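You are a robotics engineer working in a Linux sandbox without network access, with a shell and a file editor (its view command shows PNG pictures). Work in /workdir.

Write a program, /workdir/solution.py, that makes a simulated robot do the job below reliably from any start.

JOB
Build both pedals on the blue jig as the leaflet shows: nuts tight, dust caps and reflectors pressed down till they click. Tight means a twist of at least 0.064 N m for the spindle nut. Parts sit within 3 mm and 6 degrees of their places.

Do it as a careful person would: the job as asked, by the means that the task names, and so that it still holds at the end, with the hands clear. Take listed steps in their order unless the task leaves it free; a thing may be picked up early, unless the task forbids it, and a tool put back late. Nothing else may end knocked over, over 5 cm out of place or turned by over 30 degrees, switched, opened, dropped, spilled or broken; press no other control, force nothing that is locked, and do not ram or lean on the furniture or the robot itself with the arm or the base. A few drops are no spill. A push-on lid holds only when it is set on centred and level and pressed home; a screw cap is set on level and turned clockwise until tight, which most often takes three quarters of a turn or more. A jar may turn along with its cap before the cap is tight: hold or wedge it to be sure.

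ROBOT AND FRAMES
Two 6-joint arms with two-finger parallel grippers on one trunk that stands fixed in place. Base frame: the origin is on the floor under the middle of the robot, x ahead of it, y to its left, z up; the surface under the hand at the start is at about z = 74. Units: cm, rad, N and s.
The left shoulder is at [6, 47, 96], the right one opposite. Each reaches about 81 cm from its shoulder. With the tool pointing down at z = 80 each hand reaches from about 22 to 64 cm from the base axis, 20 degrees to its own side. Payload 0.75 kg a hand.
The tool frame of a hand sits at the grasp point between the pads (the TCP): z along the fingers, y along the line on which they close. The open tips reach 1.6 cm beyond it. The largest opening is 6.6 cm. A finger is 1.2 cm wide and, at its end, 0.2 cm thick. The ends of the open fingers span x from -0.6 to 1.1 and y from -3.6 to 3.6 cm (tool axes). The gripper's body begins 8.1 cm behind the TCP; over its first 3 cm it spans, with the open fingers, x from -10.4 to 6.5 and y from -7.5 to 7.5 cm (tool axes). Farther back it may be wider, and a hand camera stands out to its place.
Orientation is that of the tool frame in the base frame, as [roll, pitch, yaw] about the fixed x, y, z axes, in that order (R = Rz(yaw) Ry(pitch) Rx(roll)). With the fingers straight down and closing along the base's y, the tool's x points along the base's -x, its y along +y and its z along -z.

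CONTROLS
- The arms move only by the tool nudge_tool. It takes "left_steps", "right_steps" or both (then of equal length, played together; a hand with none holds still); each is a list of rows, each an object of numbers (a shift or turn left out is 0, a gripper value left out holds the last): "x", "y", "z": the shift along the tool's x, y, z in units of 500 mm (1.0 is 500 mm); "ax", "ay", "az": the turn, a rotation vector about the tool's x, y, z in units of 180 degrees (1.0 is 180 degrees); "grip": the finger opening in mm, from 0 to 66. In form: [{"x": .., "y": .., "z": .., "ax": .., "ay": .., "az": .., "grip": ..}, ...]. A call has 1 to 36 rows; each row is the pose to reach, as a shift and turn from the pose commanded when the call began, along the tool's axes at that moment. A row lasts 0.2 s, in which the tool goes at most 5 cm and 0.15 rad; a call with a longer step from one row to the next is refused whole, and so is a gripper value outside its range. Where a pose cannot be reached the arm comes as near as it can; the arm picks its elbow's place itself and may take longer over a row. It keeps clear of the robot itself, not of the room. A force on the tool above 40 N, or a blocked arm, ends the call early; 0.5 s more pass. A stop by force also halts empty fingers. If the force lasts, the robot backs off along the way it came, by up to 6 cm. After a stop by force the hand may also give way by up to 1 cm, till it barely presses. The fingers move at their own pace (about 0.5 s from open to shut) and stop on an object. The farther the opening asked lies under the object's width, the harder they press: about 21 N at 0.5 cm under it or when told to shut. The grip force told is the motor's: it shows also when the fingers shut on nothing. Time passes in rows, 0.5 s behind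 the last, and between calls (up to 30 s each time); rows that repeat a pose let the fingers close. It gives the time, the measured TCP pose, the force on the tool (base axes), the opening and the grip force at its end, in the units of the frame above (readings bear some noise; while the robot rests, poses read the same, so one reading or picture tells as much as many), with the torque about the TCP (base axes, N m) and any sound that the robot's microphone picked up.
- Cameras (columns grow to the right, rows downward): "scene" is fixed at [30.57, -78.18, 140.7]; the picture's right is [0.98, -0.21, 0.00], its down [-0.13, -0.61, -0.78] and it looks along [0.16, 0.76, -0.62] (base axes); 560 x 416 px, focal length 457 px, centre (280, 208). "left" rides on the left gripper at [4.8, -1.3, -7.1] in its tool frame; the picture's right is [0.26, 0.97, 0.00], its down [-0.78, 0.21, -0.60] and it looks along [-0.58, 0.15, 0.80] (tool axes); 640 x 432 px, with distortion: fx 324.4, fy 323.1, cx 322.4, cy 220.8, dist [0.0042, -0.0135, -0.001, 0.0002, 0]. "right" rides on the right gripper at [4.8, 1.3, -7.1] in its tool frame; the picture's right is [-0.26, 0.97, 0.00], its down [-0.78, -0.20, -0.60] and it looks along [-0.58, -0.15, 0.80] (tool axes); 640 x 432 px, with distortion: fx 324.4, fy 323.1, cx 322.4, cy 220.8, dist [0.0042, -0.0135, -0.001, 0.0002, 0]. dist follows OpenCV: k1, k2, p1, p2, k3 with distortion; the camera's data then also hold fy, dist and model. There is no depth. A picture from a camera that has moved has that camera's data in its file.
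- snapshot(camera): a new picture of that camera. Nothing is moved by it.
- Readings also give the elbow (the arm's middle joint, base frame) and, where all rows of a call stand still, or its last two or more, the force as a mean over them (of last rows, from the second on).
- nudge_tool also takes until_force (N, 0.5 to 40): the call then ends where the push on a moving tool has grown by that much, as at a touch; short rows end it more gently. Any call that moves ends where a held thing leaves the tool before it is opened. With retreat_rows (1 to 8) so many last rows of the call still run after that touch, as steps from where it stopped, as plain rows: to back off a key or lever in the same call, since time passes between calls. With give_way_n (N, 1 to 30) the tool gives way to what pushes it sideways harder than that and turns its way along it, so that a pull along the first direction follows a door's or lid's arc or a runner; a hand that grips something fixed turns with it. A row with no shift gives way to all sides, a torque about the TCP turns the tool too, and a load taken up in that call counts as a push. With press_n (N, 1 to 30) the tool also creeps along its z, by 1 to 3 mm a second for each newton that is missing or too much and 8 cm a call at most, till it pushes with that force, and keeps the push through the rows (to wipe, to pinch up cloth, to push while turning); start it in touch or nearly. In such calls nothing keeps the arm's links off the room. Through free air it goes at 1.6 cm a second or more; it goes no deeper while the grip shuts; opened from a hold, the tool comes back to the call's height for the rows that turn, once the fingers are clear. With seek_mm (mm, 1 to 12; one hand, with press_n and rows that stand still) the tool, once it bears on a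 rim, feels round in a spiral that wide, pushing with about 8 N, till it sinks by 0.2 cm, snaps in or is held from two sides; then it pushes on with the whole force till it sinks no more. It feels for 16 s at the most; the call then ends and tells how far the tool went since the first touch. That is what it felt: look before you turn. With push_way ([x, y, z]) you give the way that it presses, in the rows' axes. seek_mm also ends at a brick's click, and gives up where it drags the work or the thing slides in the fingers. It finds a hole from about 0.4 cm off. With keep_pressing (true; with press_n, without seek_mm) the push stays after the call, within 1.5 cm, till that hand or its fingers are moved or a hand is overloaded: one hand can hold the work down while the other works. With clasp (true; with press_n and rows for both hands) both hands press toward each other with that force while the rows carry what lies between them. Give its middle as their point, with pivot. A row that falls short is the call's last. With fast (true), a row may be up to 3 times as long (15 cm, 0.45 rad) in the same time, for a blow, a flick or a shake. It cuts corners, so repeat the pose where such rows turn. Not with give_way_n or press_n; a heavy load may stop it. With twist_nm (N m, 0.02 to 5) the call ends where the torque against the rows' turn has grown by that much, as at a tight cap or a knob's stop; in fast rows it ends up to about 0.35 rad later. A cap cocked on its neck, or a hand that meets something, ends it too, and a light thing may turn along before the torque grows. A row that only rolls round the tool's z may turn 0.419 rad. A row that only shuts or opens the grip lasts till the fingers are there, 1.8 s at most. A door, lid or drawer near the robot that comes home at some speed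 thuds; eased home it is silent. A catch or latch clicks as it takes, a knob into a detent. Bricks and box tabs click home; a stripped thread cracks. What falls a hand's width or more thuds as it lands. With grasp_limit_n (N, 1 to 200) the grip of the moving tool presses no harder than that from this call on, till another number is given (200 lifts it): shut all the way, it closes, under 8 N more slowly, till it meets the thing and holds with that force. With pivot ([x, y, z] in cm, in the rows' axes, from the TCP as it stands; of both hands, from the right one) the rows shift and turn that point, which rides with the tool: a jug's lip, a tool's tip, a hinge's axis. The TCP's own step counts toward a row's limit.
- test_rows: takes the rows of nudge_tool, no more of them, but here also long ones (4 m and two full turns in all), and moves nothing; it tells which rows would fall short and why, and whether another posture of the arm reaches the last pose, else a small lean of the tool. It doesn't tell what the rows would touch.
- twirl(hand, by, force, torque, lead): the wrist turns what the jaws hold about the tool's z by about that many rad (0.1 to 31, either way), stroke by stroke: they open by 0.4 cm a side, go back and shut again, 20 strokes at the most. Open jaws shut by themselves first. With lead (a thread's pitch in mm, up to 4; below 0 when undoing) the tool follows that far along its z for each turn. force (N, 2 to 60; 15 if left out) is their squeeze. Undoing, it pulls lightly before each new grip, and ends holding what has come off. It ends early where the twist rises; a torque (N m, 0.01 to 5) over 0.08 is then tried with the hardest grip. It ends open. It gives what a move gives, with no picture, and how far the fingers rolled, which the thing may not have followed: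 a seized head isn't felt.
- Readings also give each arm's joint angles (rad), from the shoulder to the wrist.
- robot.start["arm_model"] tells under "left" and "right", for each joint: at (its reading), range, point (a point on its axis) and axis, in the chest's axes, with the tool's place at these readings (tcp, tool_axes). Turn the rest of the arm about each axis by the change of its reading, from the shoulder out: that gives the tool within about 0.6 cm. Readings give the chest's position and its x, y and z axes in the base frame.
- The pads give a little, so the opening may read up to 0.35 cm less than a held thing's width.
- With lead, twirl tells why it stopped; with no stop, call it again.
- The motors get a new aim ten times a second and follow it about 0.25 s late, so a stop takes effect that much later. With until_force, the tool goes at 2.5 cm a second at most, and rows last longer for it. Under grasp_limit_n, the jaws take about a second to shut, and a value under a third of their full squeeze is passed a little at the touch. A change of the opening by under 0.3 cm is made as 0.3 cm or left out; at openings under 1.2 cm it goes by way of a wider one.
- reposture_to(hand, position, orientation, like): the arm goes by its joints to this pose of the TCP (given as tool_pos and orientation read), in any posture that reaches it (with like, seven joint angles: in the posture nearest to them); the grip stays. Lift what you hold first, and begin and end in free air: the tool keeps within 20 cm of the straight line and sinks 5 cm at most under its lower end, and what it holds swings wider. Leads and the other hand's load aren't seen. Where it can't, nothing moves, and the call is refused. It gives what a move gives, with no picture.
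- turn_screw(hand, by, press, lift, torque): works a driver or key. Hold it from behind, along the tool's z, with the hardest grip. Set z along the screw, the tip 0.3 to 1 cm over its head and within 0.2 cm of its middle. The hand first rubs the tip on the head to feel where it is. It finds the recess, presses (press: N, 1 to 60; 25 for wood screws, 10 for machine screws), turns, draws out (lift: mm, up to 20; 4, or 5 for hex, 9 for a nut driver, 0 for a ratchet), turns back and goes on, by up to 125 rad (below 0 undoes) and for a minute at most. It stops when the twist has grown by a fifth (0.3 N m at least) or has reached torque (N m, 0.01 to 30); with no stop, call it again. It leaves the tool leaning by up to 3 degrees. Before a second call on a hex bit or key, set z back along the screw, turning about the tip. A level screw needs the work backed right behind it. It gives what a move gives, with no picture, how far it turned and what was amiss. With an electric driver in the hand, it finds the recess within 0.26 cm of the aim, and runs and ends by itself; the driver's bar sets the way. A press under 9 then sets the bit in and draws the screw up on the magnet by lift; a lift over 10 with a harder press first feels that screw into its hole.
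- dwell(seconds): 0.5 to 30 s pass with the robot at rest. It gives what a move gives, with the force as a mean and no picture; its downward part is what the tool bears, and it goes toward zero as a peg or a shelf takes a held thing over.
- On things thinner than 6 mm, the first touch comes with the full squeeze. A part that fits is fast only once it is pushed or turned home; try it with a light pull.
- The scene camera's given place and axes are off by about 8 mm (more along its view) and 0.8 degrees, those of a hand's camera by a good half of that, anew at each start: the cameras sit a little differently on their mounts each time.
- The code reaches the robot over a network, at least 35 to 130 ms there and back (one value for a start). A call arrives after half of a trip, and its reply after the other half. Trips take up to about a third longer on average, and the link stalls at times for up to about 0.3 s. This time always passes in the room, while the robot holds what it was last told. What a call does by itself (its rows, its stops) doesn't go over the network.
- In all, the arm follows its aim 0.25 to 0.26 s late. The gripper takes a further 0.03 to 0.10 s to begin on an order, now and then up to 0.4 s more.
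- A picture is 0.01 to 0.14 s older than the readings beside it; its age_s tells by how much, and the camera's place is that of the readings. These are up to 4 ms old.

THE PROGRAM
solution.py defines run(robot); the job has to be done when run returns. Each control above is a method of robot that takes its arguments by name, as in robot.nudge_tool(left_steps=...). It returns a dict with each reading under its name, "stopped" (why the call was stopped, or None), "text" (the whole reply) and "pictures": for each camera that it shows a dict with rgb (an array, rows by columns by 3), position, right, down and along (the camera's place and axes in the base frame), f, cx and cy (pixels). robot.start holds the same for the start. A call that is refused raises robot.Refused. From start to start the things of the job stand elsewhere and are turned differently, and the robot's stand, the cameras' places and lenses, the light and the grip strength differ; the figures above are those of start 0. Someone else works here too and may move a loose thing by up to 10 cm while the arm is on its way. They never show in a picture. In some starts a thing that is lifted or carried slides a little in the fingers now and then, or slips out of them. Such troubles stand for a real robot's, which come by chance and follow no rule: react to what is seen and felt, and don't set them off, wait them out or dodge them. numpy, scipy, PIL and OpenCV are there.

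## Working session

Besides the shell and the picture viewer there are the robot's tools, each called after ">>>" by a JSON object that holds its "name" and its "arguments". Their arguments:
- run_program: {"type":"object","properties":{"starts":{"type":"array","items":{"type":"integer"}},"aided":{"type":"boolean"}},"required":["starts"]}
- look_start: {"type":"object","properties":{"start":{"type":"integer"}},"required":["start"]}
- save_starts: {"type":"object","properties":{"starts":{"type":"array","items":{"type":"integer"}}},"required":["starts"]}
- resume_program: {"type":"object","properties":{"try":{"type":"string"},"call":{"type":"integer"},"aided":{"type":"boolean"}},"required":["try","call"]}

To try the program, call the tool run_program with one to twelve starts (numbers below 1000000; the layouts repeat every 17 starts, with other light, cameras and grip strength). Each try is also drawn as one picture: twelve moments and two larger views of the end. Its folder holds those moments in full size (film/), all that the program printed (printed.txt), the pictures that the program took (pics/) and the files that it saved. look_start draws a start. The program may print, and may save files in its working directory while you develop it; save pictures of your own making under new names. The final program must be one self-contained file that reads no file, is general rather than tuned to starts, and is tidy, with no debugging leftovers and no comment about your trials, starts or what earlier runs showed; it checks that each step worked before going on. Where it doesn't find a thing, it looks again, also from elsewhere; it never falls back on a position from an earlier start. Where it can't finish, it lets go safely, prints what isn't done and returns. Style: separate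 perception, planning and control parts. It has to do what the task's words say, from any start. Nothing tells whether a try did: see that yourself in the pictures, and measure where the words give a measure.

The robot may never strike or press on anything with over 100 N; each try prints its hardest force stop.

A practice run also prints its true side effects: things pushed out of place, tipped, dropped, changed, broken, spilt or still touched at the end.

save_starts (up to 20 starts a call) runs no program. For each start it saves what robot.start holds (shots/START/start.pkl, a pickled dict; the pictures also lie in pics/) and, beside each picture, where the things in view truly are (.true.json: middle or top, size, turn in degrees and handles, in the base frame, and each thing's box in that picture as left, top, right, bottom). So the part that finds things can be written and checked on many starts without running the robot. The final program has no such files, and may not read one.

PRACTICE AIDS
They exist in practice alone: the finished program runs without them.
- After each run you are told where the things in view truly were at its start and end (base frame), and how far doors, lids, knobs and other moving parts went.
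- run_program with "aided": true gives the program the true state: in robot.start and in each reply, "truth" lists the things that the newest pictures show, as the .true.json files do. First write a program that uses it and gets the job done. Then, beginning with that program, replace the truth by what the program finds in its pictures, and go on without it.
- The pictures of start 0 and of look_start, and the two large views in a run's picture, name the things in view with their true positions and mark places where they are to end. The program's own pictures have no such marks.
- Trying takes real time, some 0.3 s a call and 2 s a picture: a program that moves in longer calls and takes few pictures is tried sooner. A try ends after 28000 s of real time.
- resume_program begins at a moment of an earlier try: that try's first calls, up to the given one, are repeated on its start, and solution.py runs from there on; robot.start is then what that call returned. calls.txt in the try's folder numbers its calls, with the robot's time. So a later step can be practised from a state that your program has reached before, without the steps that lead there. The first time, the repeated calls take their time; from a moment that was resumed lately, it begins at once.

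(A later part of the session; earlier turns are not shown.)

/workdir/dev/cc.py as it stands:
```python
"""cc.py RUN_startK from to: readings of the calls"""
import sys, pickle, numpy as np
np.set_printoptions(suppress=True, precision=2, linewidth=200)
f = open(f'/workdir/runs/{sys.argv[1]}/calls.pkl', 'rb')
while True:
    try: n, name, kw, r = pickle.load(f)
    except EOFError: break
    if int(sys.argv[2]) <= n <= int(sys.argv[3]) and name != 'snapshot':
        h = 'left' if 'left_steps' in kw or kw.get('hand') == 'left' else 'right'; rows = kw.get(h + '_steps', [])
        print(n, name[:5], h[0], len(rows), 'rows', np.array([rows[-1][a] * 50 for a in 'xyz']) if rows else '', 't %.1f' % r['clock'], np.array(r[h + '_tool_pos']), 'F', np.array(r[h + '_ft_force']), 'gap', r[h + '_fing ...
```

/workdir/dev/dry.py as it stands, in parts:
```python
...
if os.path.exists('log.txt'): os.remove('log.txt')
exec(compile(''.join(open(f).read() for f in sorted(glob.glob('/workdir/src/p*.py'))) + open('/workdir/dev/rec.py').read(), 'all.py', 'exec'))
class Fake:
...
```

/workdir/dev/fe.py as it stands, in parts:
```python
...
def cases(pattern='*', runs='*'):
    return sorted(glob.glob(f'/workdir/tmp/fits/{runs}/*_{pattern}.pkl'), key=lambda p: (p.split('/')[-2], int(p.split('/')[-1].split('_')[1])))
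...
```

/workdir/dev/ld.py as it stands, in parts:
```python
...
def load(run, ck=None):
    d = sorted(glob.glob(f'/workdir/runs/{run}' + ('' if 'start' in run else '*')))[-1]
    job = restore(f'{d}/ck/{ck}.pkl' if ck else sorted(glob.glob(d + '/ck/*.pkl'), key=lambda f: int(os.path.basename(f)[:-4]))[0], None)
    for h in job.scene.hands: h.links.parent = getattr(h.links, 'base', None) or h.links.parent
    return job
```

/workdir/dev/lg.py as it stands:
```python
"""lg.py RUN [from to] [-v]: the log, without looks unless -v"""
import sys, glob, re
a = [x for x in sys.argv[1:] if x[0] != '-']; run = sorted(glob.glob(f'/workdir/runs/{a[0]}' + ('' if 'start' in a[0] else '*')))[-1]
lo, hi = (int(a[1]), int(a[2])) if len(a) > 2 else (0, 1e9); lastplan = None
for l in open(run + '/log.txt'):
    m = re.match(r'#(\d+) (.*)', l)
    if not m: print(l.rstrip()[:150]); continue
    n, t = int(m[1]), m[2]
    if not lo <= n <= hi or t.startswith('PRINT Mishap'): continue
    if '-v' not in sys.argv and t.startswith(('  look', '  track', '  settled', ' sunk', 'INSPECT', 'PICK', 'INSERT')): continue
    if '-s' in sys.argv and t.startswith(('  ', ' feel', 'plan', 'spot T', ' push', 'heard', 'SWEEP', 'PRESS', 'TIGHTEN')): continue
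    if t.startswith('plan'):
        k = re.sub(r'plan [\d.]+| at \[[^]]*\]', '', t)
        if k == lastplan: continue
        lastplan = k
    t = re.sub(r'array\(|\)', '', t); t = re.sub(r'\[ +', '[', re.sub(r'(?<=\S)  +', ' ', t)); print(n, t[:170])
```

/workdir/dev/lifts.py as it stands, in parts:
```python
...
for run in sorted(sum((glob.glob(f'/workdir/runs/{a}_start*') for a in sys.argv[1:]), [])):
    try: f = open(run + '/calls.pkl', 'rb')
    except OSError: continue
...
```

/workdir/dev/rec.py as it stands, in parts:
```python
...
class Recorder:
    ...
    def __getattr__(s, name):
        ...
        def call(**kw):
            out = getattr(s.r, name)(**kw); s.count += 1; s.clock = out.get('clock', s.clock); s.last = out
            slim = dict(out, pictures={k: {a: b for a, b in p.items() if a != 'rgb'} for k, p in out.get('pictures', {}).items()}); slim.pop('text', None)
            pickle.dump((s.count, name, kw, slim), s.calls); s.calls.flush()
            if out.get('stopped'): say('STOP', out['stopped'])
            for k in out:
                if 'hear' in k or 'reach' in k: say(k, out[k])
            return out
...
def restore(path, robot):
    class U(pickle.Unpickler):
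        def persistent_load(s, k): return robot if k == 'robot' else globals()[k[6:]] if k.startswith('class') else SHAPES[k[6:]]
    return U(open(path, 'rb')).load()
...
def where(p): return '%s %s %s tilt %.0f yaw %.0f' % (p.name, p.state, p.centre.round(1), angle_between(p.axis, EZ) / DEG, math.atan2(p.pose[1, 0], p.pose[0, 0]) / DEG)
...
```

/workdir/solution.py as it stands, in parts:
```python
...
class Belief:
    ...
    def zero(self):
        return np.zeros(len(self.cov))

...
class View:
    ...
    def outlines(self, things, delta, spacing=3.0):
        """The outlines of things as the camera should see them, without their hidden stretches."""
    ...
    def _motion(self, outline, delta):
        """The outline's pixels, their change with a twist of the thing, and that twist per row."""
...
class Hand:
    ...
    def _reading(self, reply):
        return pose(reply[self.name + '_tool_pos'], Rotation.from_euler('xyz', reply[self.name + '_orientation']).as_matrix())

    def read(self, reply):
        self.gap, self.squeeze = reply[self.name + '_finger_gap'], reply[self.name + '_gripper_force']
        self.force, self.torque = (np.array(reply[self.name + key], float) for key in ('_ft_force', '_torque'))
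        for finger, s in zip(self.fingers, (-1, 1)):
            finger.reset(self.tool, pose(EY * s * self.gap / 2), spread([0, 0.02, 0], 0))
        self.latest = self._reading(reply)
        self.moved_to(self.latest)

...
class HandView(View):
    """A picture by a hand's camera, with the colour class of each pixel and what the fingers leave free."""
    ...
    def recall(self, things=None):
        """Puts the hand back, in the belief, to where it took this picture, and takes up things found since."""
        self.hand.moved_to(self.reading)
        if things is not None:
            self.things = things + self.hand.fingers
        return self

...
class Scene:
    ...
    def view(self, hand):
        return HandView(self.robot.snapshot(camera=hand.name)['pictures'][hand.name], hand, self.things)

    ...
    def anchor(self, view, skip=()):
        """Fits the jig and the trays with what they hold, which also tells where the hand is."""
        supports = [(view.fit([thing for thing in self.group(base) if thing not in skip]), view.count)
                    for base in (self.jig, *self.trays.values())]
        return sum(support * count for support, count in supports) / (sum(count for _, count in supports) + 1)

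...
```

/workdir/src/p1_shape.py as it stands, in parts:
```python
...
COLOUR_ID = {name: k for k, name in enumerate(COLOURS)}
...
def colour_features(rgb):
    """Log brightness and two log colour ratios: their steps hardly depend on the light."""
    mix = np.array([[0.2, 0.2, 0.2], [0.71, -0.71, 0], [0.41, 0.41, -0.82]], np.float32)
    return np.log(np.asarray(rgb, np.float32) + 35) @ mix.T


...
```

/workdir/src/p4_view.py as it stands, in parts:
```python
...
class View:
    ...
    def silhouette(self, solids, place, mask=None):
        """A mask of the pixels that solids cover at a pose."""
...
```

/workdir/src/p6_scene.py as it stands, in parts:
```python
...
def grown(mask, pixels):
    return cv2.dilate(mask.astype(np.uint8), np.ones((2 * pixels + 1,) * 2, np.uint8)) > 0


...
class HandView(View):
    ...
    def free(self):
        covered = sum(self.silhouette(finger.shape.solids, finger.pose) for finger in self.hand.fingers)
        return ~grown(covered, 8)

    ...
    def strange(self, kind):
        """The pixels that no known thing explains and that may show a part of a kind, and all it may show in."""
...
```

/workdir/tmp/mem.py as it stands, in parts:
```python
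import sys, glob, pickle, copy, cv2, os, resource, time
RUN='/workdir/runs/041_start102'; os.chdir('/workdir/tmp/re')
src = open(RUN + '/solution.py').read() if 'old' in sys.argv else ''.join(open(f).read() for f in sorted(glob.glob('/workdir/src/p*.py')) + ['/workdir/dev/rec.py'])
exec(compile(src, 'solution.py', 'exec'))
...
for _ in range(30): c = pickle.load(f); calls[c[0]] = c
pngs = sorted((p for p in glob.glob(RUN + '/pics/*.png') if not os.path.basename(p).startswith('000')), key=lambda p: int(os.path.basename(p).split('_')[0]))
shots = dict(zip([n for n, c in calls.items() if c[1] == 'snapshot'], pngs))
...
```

View /workdir/tmp/a.png

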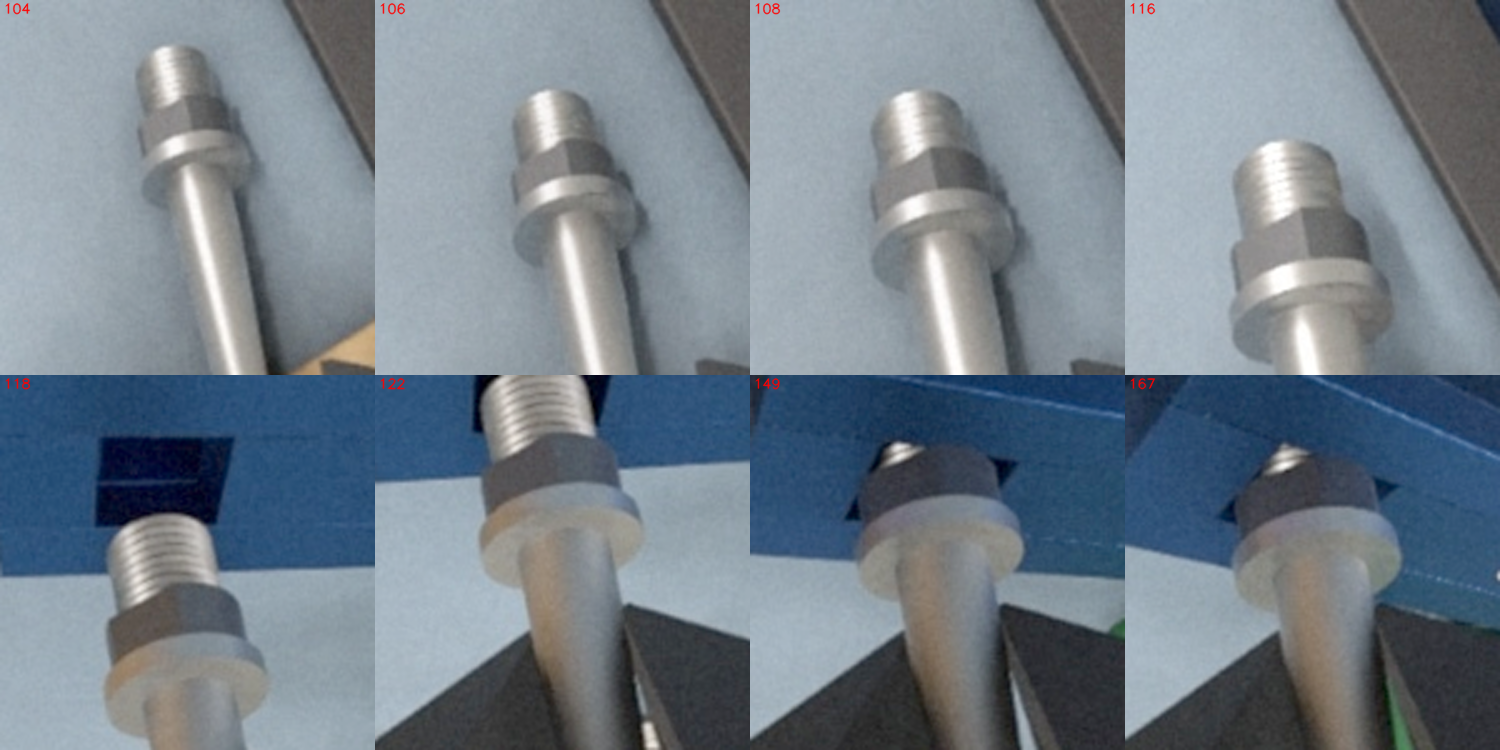

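```bash
cd /workdir
cat > dev/fd.py <<'EOF'
"""offline cases for the finder: case(run, ck, first, last) -> job, views"""
import sys, os, glob, pickle, copy, cv2, re, time
os.makedirs('/workdir/tmp/re', exist_ok=True); os.chdir('/workdir/tmp/re')
exec(compile(''.join(open(f).read() for f in sorted(glob.glob('/workdir/src/p*.py')) + ['/workdir/dev/rec.py']), 'solution.py', 'exec'))
print = builtins.print
def load_calls(run):
    calls = {}; f = open(run + '/calls.pkl', 'rb')
    while True:
        try: c = pickle.load(f); calls[c[0]] = c
        except Exception: return calls
def case(name, ck, first, last):
    run = '/workdir/runs/' + name; calls = load_calls(run)
    pngs = sorted((p for p in glob.glob(run + '/pics/*.png') if not os.path.basename(p).startswith('000')), key=lambda p: int(os.path.basename(p).split('_')[0]))
    shots = dict(zip([n for n, c in calls.items() if c[1] == 'snapshot'], pngs))
    job = restore(f'{run}/ck/{ck}.pkl', None); scene, views = job.scene, []
    for n in range(first, last + 1):
        if n in shots:
            side, picture = next(iter(calls[n][3]['pictures'].items())); picture = dict(picture, rgb=cv2.imread(shots[n])[..., ::-1].copy())
            hand = next(h for h in scene.hands if h.name == side)
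            hand.read(calls[max(k for k in calls if k < n and side + '_tool_pos' in calls[k][3])][3])
            views.append(HandView(picture, hand, scene.things)); views[-1].number = n; scene.anchor(views[-1])
    return job, views
def overlay(view, things, rgb=None):
    im = (view.rgb if rgb is None else rgb).copy(); zero = view.belief.zero()
    view.recall([t for t in view.things if t.name != 'finger' and t not in things] + things)
    for o in view.outlines(things, zero, 4.0):
        for p in view._motion(o, zero)[0]: cv2.circle(im, tuple((p * 16).clip(-9e4, 9e4).astype(int).tolist()), 14, (255, 0, 255), -1, cv2.LINE_AA, 4)
    return im
def sheet(ims, cols, scale, path='/workdir/tmp/a.png'):
    ims = [cv2.resize(i, None, fx=scale, fy=scale, interpolation=cv2.INTER_AREA) for i in ims]
    h, w = max(i.shape[0] for i in ims), max(i.shape[1] for i in ims); W = np.zeros((h * -(-len(ims) // cols), w * cols, 3), np.uint8)
    for j, im in enumerate(ims): W[j // cols * h:j // cols * h + im.shape[0], j % cols * w:j % cols * w + im.shape[1]] = im
    cv2.imwrite(path, W[..., ::-1])
def label(im, text):
    im = np.ascontiguousarray(im); cv2.putText(im, text, (4, 24), 0, 0.8, (255, 0, 0), 2, 16); return im
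EOF
for s in 112 113 114 115 116 117 118 119 120 121; do echo "== $s $(ls runs/043_start$s/ck | sort -n | tr '\n' ' ')"; python dev/lg.py 043_start$s | grep -E "DROP|FIND|spot|PICK|MISHAP (the sp|no gr)" | awk '$1>30' | head -7 | cut -c1-90; done
```

```text
== 112 27.pkl 50.pkl 58.pkl 92.pkl 95.pkl 101.pkl 104.pkl 
50 DROP spindle held [55.5 -11.8 86.5] tilt 1 yaw 1 5 10
50 MISHAP the spindle has left the fingers
54 FIND spindle lost [55.5 -11.8 86.5] tilt 1 yaw 1
56 spot False spindle lost [55.5 -11.8 86.5] tilt 1 yaw 1 ['spind 0.29/167']
58 spot True spindle free [59.7 8.1 74.9] tilt 92 yaw 77 ['spind 0.62/49']
58 MISHAP no grasp takes the spindle to its place
58 FIND spindle lost [59.7 8.1 74.9] tilt 92 yaw 77
== 113 27.pkl 47.pkl 54.pkl 57.pkl 59.pkl 61.pkl 63.pkl 
47 DROP spindle held [59.8 -12.6 86.4] tilt 1 yaw -5 1 9
47 MISHAP the spindle has left the fingers
47 FIND spindle lost [59.8 -12.6 86.4] tilt 1 yaw -5
49 spot False spindle lost [59.8 -12.6 86.4] tilt 1 yaw -5 ['spind 0.35/86']
52 spot False spindle lost [59.8 -12.6 86.4] tilt 1 yaw -5 ['tray 0.94/210']
54 spot True spindle free [57.4 -19.8 76.2] tilt 93 yaw 63 ['spind 0.55/146']
54 MISHAP no grasp takes the spindle to its place
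== 114 27.pkl 59.pkl 81.pkl 136.pkl 151.pkl 162.pkl 173.pkl 187.pkl 
59 spot True cap free [48.3 -47.7 75. ] tilt 0 yaw 60 ['cap 0.95/86']
81 DROP spindle held [54. -5.5 86.6] tilt 0 yaw -0 5 9
81 MISHAP the spindle has left the fingers
85 FIND spindle lost [54. -5.5 86.6] tilt 0 yaw -0
87 spot False spindle lost [54. -5.5 86.6] tilt 0 yaw -0 ['spind 0.29/177']
89 spot False spindle lost [54. -5.5 86.6] tilt 0 yaw -0 ['spind 0.46/127']
92 spot False spindle lost [54. -5.5 86.6] tilt 0 yaw -0 ['tray 0.87/266']
== 115 27.pkl 48.pkl 80.pkl 113.pkl 146.pkl 179.pkl 190.pkl 
48 DROP spindle held [62. -14.4 86.6] tilt 2 yaw 2 2 10
48 MISHAP the spindle has left the fingers
48 FIND spindle lost [62. -14.4 86.6] tilt 2 yaw 2
50 spot False spindle lost [62. -14.4 86.6] tilt 2 yaw 2 ['tray 0.88/249']
52 spot False spindle lost [62. -14.4 86.6] tilt 2 yaw 2 ['tray 0.93/185']
54 spot False spindle lost [62. -14.4 86.6] tilt 2 yaw 2 ['tray 0.89/204']
80 spot False spindle lost [62. -14.4 86.6] tilt 2 yaw 2 ['tray 0.90/419']
== 116 27.pkl 50.pkl 65.pkl 97.pkl 129.pkl 161.pkl 193.pkl 
50 DROP spindle held [54.1 -10.9 86.7] tilt 1 yaw -0 4 8
50 MISHAP the spindle has left the fingers
54 FIND spindle lost [54.1 -10.9 86.7] tilt 1 yaw -0
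56 spot False spindle lost [54.1 -10.9 86.7] tilt 1 yaw -0 ['spind 0.36/135']
58 spot False spindle lost [54.1 -10.9 86.7] tilt 1 yaw -0 ['spind 0.26/93']
60 spot True spindle free [52.6 -26.7 76.2] tilt 94 yaw -100 ['spind 0.81/48']
62 spot True spindle free [52.9 -26.7 76.6] tilt 87 yaw 5 ['spind 0.70/150']
== 117 27.pkl 41.pkl 73.pkl 83.pkl 116.pkl 150.pkl 154.pkl 
41 MISHAP the spindle has left the fingers
41 FIND spindle lost [58.1 -22. 84.6] tilt 0 yaw -1
43 spot False spindle lost [58.1 -22. 84.6] tilt 1 yaw -1 ['spind 0.44/88']
45 spot False spindle lost [58.1 -22. 84.6] tilt 1 yaw -1 ['spind 0.35/179']
47 spot False spindle lost [58.1 -22. 84.6] tilt 1 yaw -1 ['spind 0.45/112']
73 spot False spindle lost [58.1 -22. 84.6] tilt 1 yaw -1 ['tray 0.87/337']
73 MISHAP the spindle was not found
== 118 27.pkl 48.pkl 84.pkl 123.pkl 131.pkl 134.pkl 137.pkl 
48 DROP spindle held [53.9 -5.5 87.1] tilt 1 yaw -0 4 8
48 MISHAP the spindle has left the fingers
52 FIND spindle lost [53.9 -5.5 87.1] tilt 1 yaw -0
54 spot False spindle lost [53.9 -5.5 87.1] tilt 1 yaw -0 ['spind 0.31/188']
56 spot False spindle lost [53.9 -5.5 87.1] tilt 1 yaw -0 ['tray 0.82/199']
59 spot False spindle lost [53.9 -5.5 87.1] tilt 1 yaw -0 ['spind 0.15/92']
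84 spot False spindle lost [53.9 -5.5 87.1] tilt 1 yaw -0 ['spind 0.35/84']
== 119 27.pkl 46.pkl 79.pkl 82.pkl 114.pkl 146.pkl 179.pkl 
46 DROP spindle held [62.9 -15.1 86.3] tilt 3 yaw 2 1 9
46 MISHAP the spindle has left the fingers
46 FIND spindle lost [62.9 -15.1 86.3] tilt 3 yaw 2
48 spot False spindle lost [62.8 -15. 86.3] tilt 3 yaw 2 ['spind 0.37/199']
51 spot False spindle lost [62.8 -15. 86.3] tilt 3 yaw 2 ['spind 0.50/115']
53 spot False spindle lost [62.8 -15. 86.3] tilt 3 yaw 2 ['spind 0.33/165']
79 spot True spindle free [49.8 -12.7 76.9] tilt 89 yaw 54 ['spind 0.29/95']
== 120 27.pkl 49.pkl 85.pkl 124.pkl 162.pkl 201.pkl 240.pkl 
49 DROP spindle held [54.2 -5.3 86.5] tilt 1 yaw 0 6 10
49 MISHAP the spindle has left the fingers
53 FIND spindle lost [54.2 -5.3 86.5] tilt 1 yaw 0
55 spot False spindle lost [54.2 -5.3 86.5] tilt 1 yaw 0 ['spind 0.29/69']
57 spot False spindle lost [54.2 -5.3 86.5] tilt 1 yaw 0 ['spind 0.29/147']
60 spot False spindle lost [54.2 -5.3 86.5] tilt 1 yaw 0 ['spind 0.43/150']
85 spot False spindle lost [54.2 -5.3 86.5] tilt 1 yaw 0 ['tray 0.91/357']
== 121 27.pkl 47.pkl 118.pkl 126.pkl 129.pkl 132.pkl 135.pkl 
47 DROP spindle held [54.1 -5.1 86.2] tilt 1 yaw 0 6 9
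118 MISHAP the spindle has left the fingers
122 FIND spindle lost [53.7 -5.7 86.1] tilt 0 yaw 0
124 spot False spindle lost [53.7 -5.7 86.1] tilt 0 yaw 0 ['spind 0.32/185']
126 spot True spindle free [54.3 10.7 77.9] tilt 94 yaw -164 ['spind 0.74/66']
126 MISHAP no grasp takes the spindle to its place
126 FIND spindle lost [54.3 10.7 77.9] tilt 94 yaw -164
```

```bash
cd /workdir; cat > tmp/s1.py <<'EOF'
exec(open('/workdir/dev/fd.py').read())
CASES = [('043_start112', 50, 55, 91), ('043_start113', 47, 48, 57), ('043_start114', 81, 86, 120), ('043_start115', 48, 49, 80), ('043_start116', 50, 55, 64),
 ('043_start117', 41, 42, 73), ('043_start118', 48, 53, 84), ('043_start119', 46, 47, 79), ('043_start120', 49, 54, 85), ('043_start121', 118, 123, 135)]
ims = []
for c in CASES[int(sys.argv[1]):int(sys.argv[2])]:
    job, views = case(c[0], c[1], c[2], c[2] + 9)
    for v in views[:3]:
        m, unk = v.recall().strange('spindle'); im = v.rgb.copy(); im[~unk] //= 2; im[m] = im[m] // 2 + np.uint8([127, 0, 0])
        ims.append(label(im, '%s %d' % (c[0][-3:], v.number)))
sheet(ims, 3, 0.75)
EOF
OMP_NUM_THREADS=1 python tmp/s1.py 0 5
```

```text
(no output)
```

View /workdir/tmp/a.png

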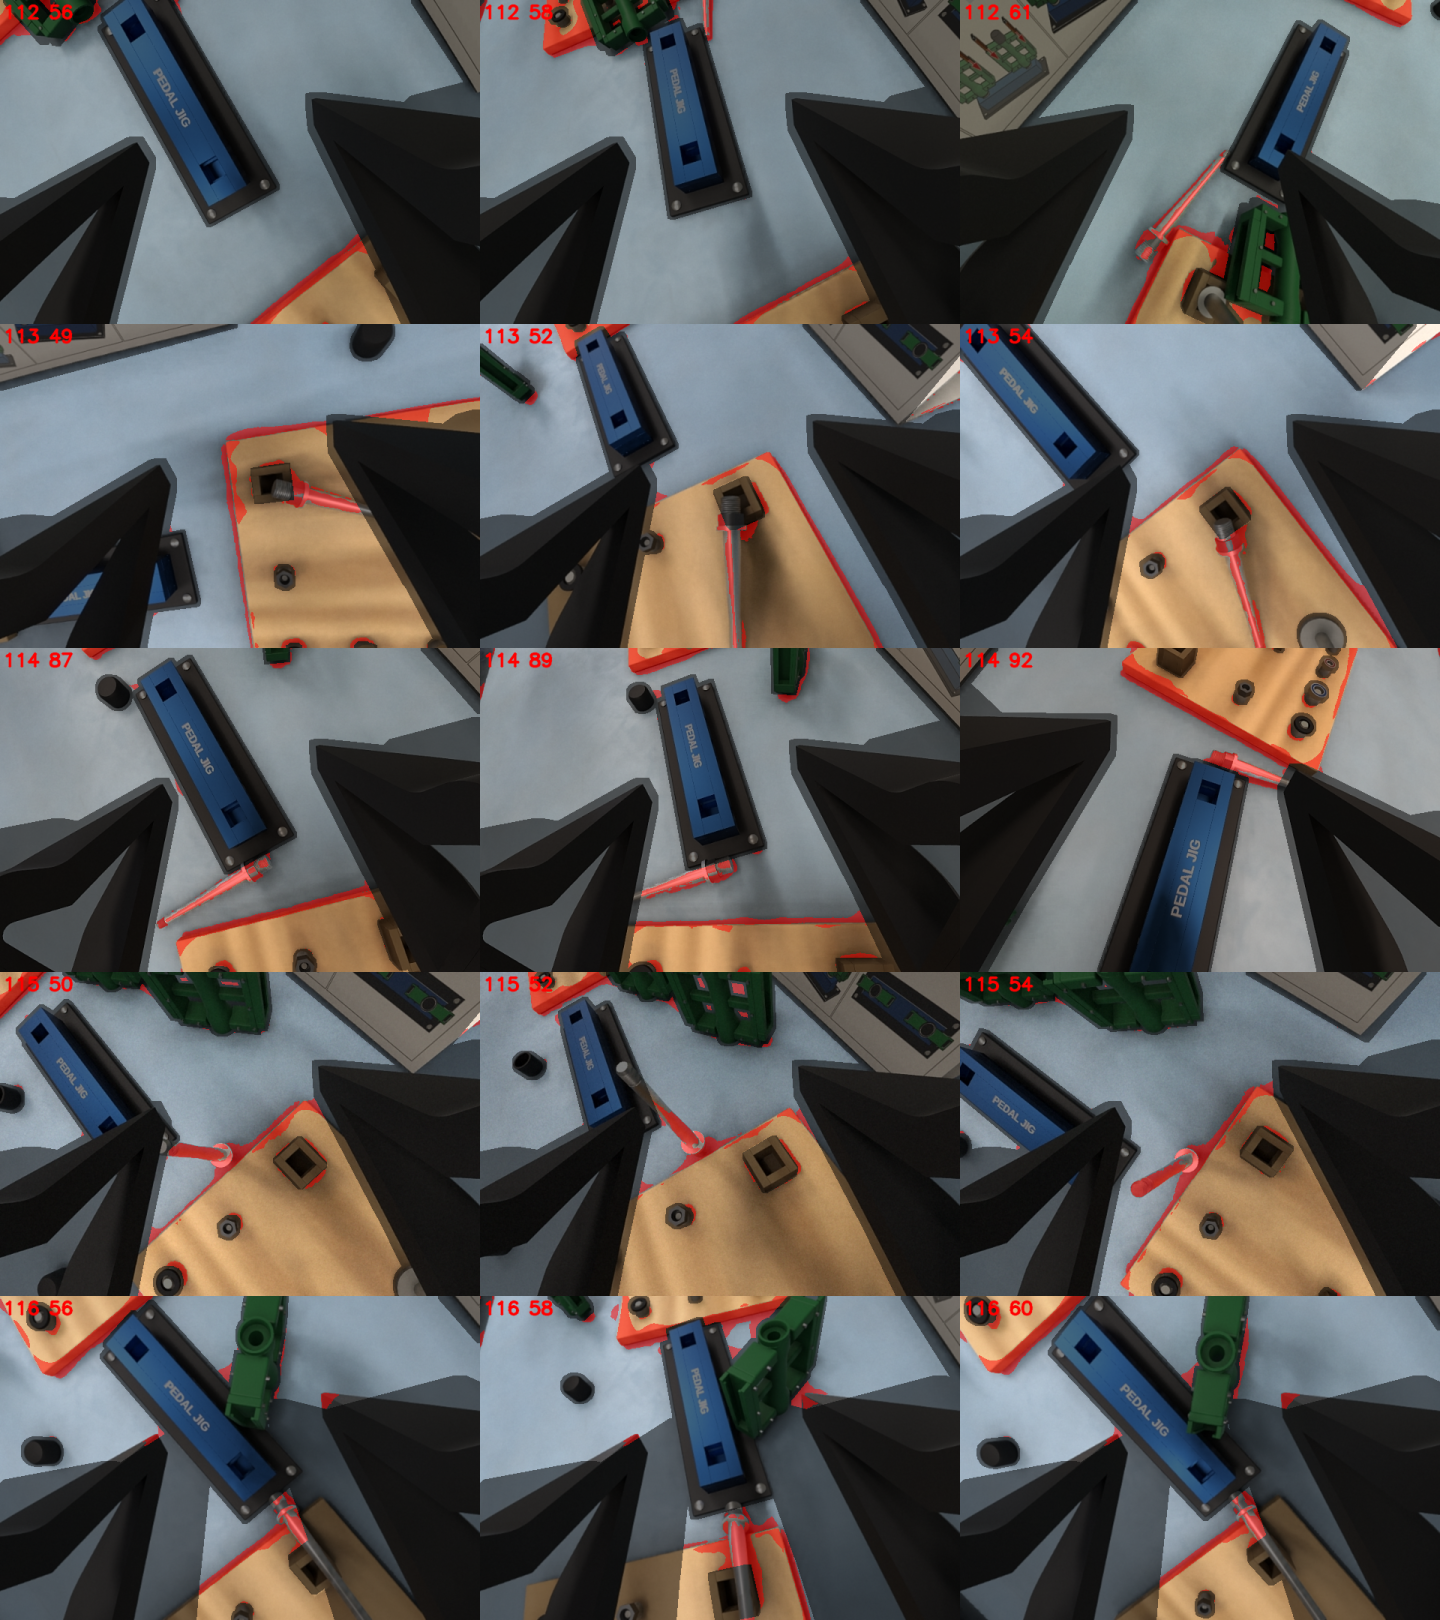

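```bash
cd /workdir; cat > tmp/s2.py <<'EOF'
exec(open('/workdir/dev/fd.py').read())
exec(open('/workdir/tmp/cases.py').read())
BACKDROPS = {'table': 0.05, 'wood': 0.2, 'jig': 0.25, 'plate': 0.16}
def oddness(self):
    expected = np.full(self.free.shape, COLOUR_ID['table'], np.uint8)
    for thing in self.things:
        for solid, colour in zip(thing.shape.solids, thing.shape.colours):
            expected[self.silhouette([solid], thing.pose) > 0] = colour
    smooth, odd = cv2.GaussianBlur(self.features, (0, 0), 1.0), np.full(expected.shape, np.nan, np.float32)
    for name, scatter in BACKDROPS.items():
        area = self.free & ~grown(expected != COLOUR_ID[name], 3)
        if area.any():
            filled = np.where(area[..., None], self.rgb, np.median(self.rgb[area], axis=0).astype(np.uint8))
            change = (smooth - colour_features(cv2.medianBlur(filled, 51)))[area]
            change[:, 0] *= np.where(change[:, 0] > 0, 0.7, 0.3)
            odd[area] = np.linalg.norm(change, axis=1) / scatter
    return odd
ims = []
for c in CASES[int(sys.argv[1]):int(sys.argv[2])]:
    job, views = case(c[0], c[1], c[2], c[2] + 9)
    for v in views[:3]:
        t = time.time(); o = oddness(v.recall()); t = time.time() - t
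        g = np.clip(np.nan_to_num(o) * 128, 0, 255).astype(np.uint8); im = np.dstack([g, g * (g < 128), g * (g < 128)]); im[np.isnan(o)] = (0, 0, 90)
        ims.append(label(im, '%s %d %.2f' % (c[0][-3:], v.number, t)))
sheet(ims, 6, 0.45)
EOF
cat > tmp/cases.py <<'EOF'
CASES = [('043_start112', 50, 55, 91), ('043_start113', 47, 48, 57), ('043_start114', 81, 86, 120), ('043_start115', 48, 49, 80), ('043_start116', 50, 55, 64),
 ('043_start117', 41, 42, 73), ('043_start118', 48, 53, 84), ('043_start119', 46, 47, 79), ('043_start120', 49, 54, 85), ('043_start121', 118, 123, 135)]
EOF
sed -i 's/views\[-1\].number = n;/views[-1].number = n; views[-1].free;/' dev/fd.py; OMP_NUM_THREADS=1 python tmp/s2.py 0 10
```

```text
(no output)
```

View /workdir/tmp/a.png

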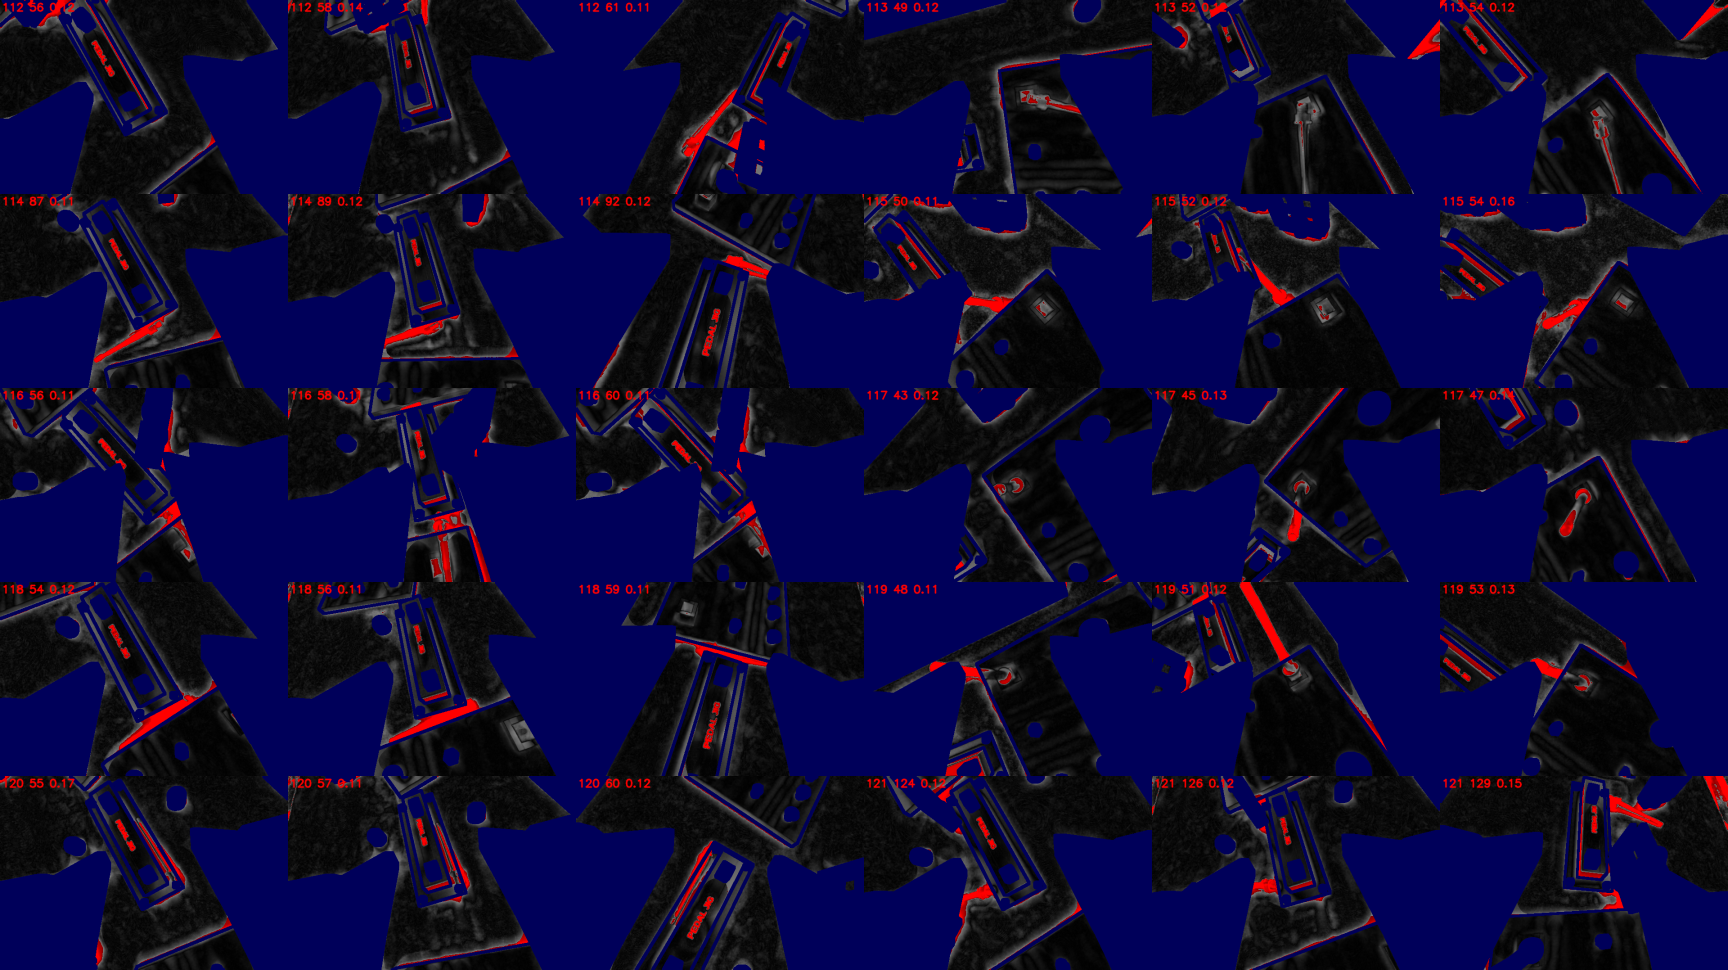

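```bash
cd /workdir; python dev/cc.py 043_start116 47 62; python dev/vs.py 043_start116 3 0.6 52 56 58 120/r55 r57 r60 118/r54 119/r51 121/r129
```

```text
48 nudge r 5 rows [-4.47 -0.24  2.52] t 84.8 [ 53.21 -14.99  84.21] F [-4.9 -2.5  0.6] gap 1.1 26.7  
49 nudge r 3 rows [-4.38  0.21  2.47] t 85.9 [53.29 -9.97 84.29] F [-5.2 -3.1  0.2] gap 2.09 0.2  
50 nudge r 1 rows [0. 0. 0.] t 86.9 [53.35 -9.92 84.33] F [-5.3 -3.3  1.4] gap 0.0 21.2  
51 nudge r 14 rows [-2.92  6.32 -3.12] t 90.3 [47.13 -8.58 87.08] F [ 4.3  4.2 -0.8] gap 6.6 0.2  
53 nudge r 6 rows [ 0.57 -3.18  0.71] t 92.8 [ 47.01 -11.72  86.65] F [ 4.3  3.9 -1.5] gap 6.6 0.0  
55 nudge r 22 rows [-7.61 -2.68  3.37] t 98.7 [ 55.41 -10.24  87.61] F [-4.  -3.1  1.3] gap 6.6 0.0  
57 nudge r 7 rows [-5.26  0.37 -0.8 ] t 102.9 [ 54.12 -14.6   86.07] F [0.7 0.1 1. ] gap 6.6 0.1  
59 nudge r 8 rows [5.17 2.96 3.84] t 107.4 [56.86 -8.97 87.81] F [-6.  -4.5  0.7] gap 6.6 0.0  
61 nudge r 12 rows [-16.99   3.9   -2.95] t 115.2 [ 53.31 -25.43  83.89] F [-7.2 -5.9  0.1] gap 2.99 0.0  
```

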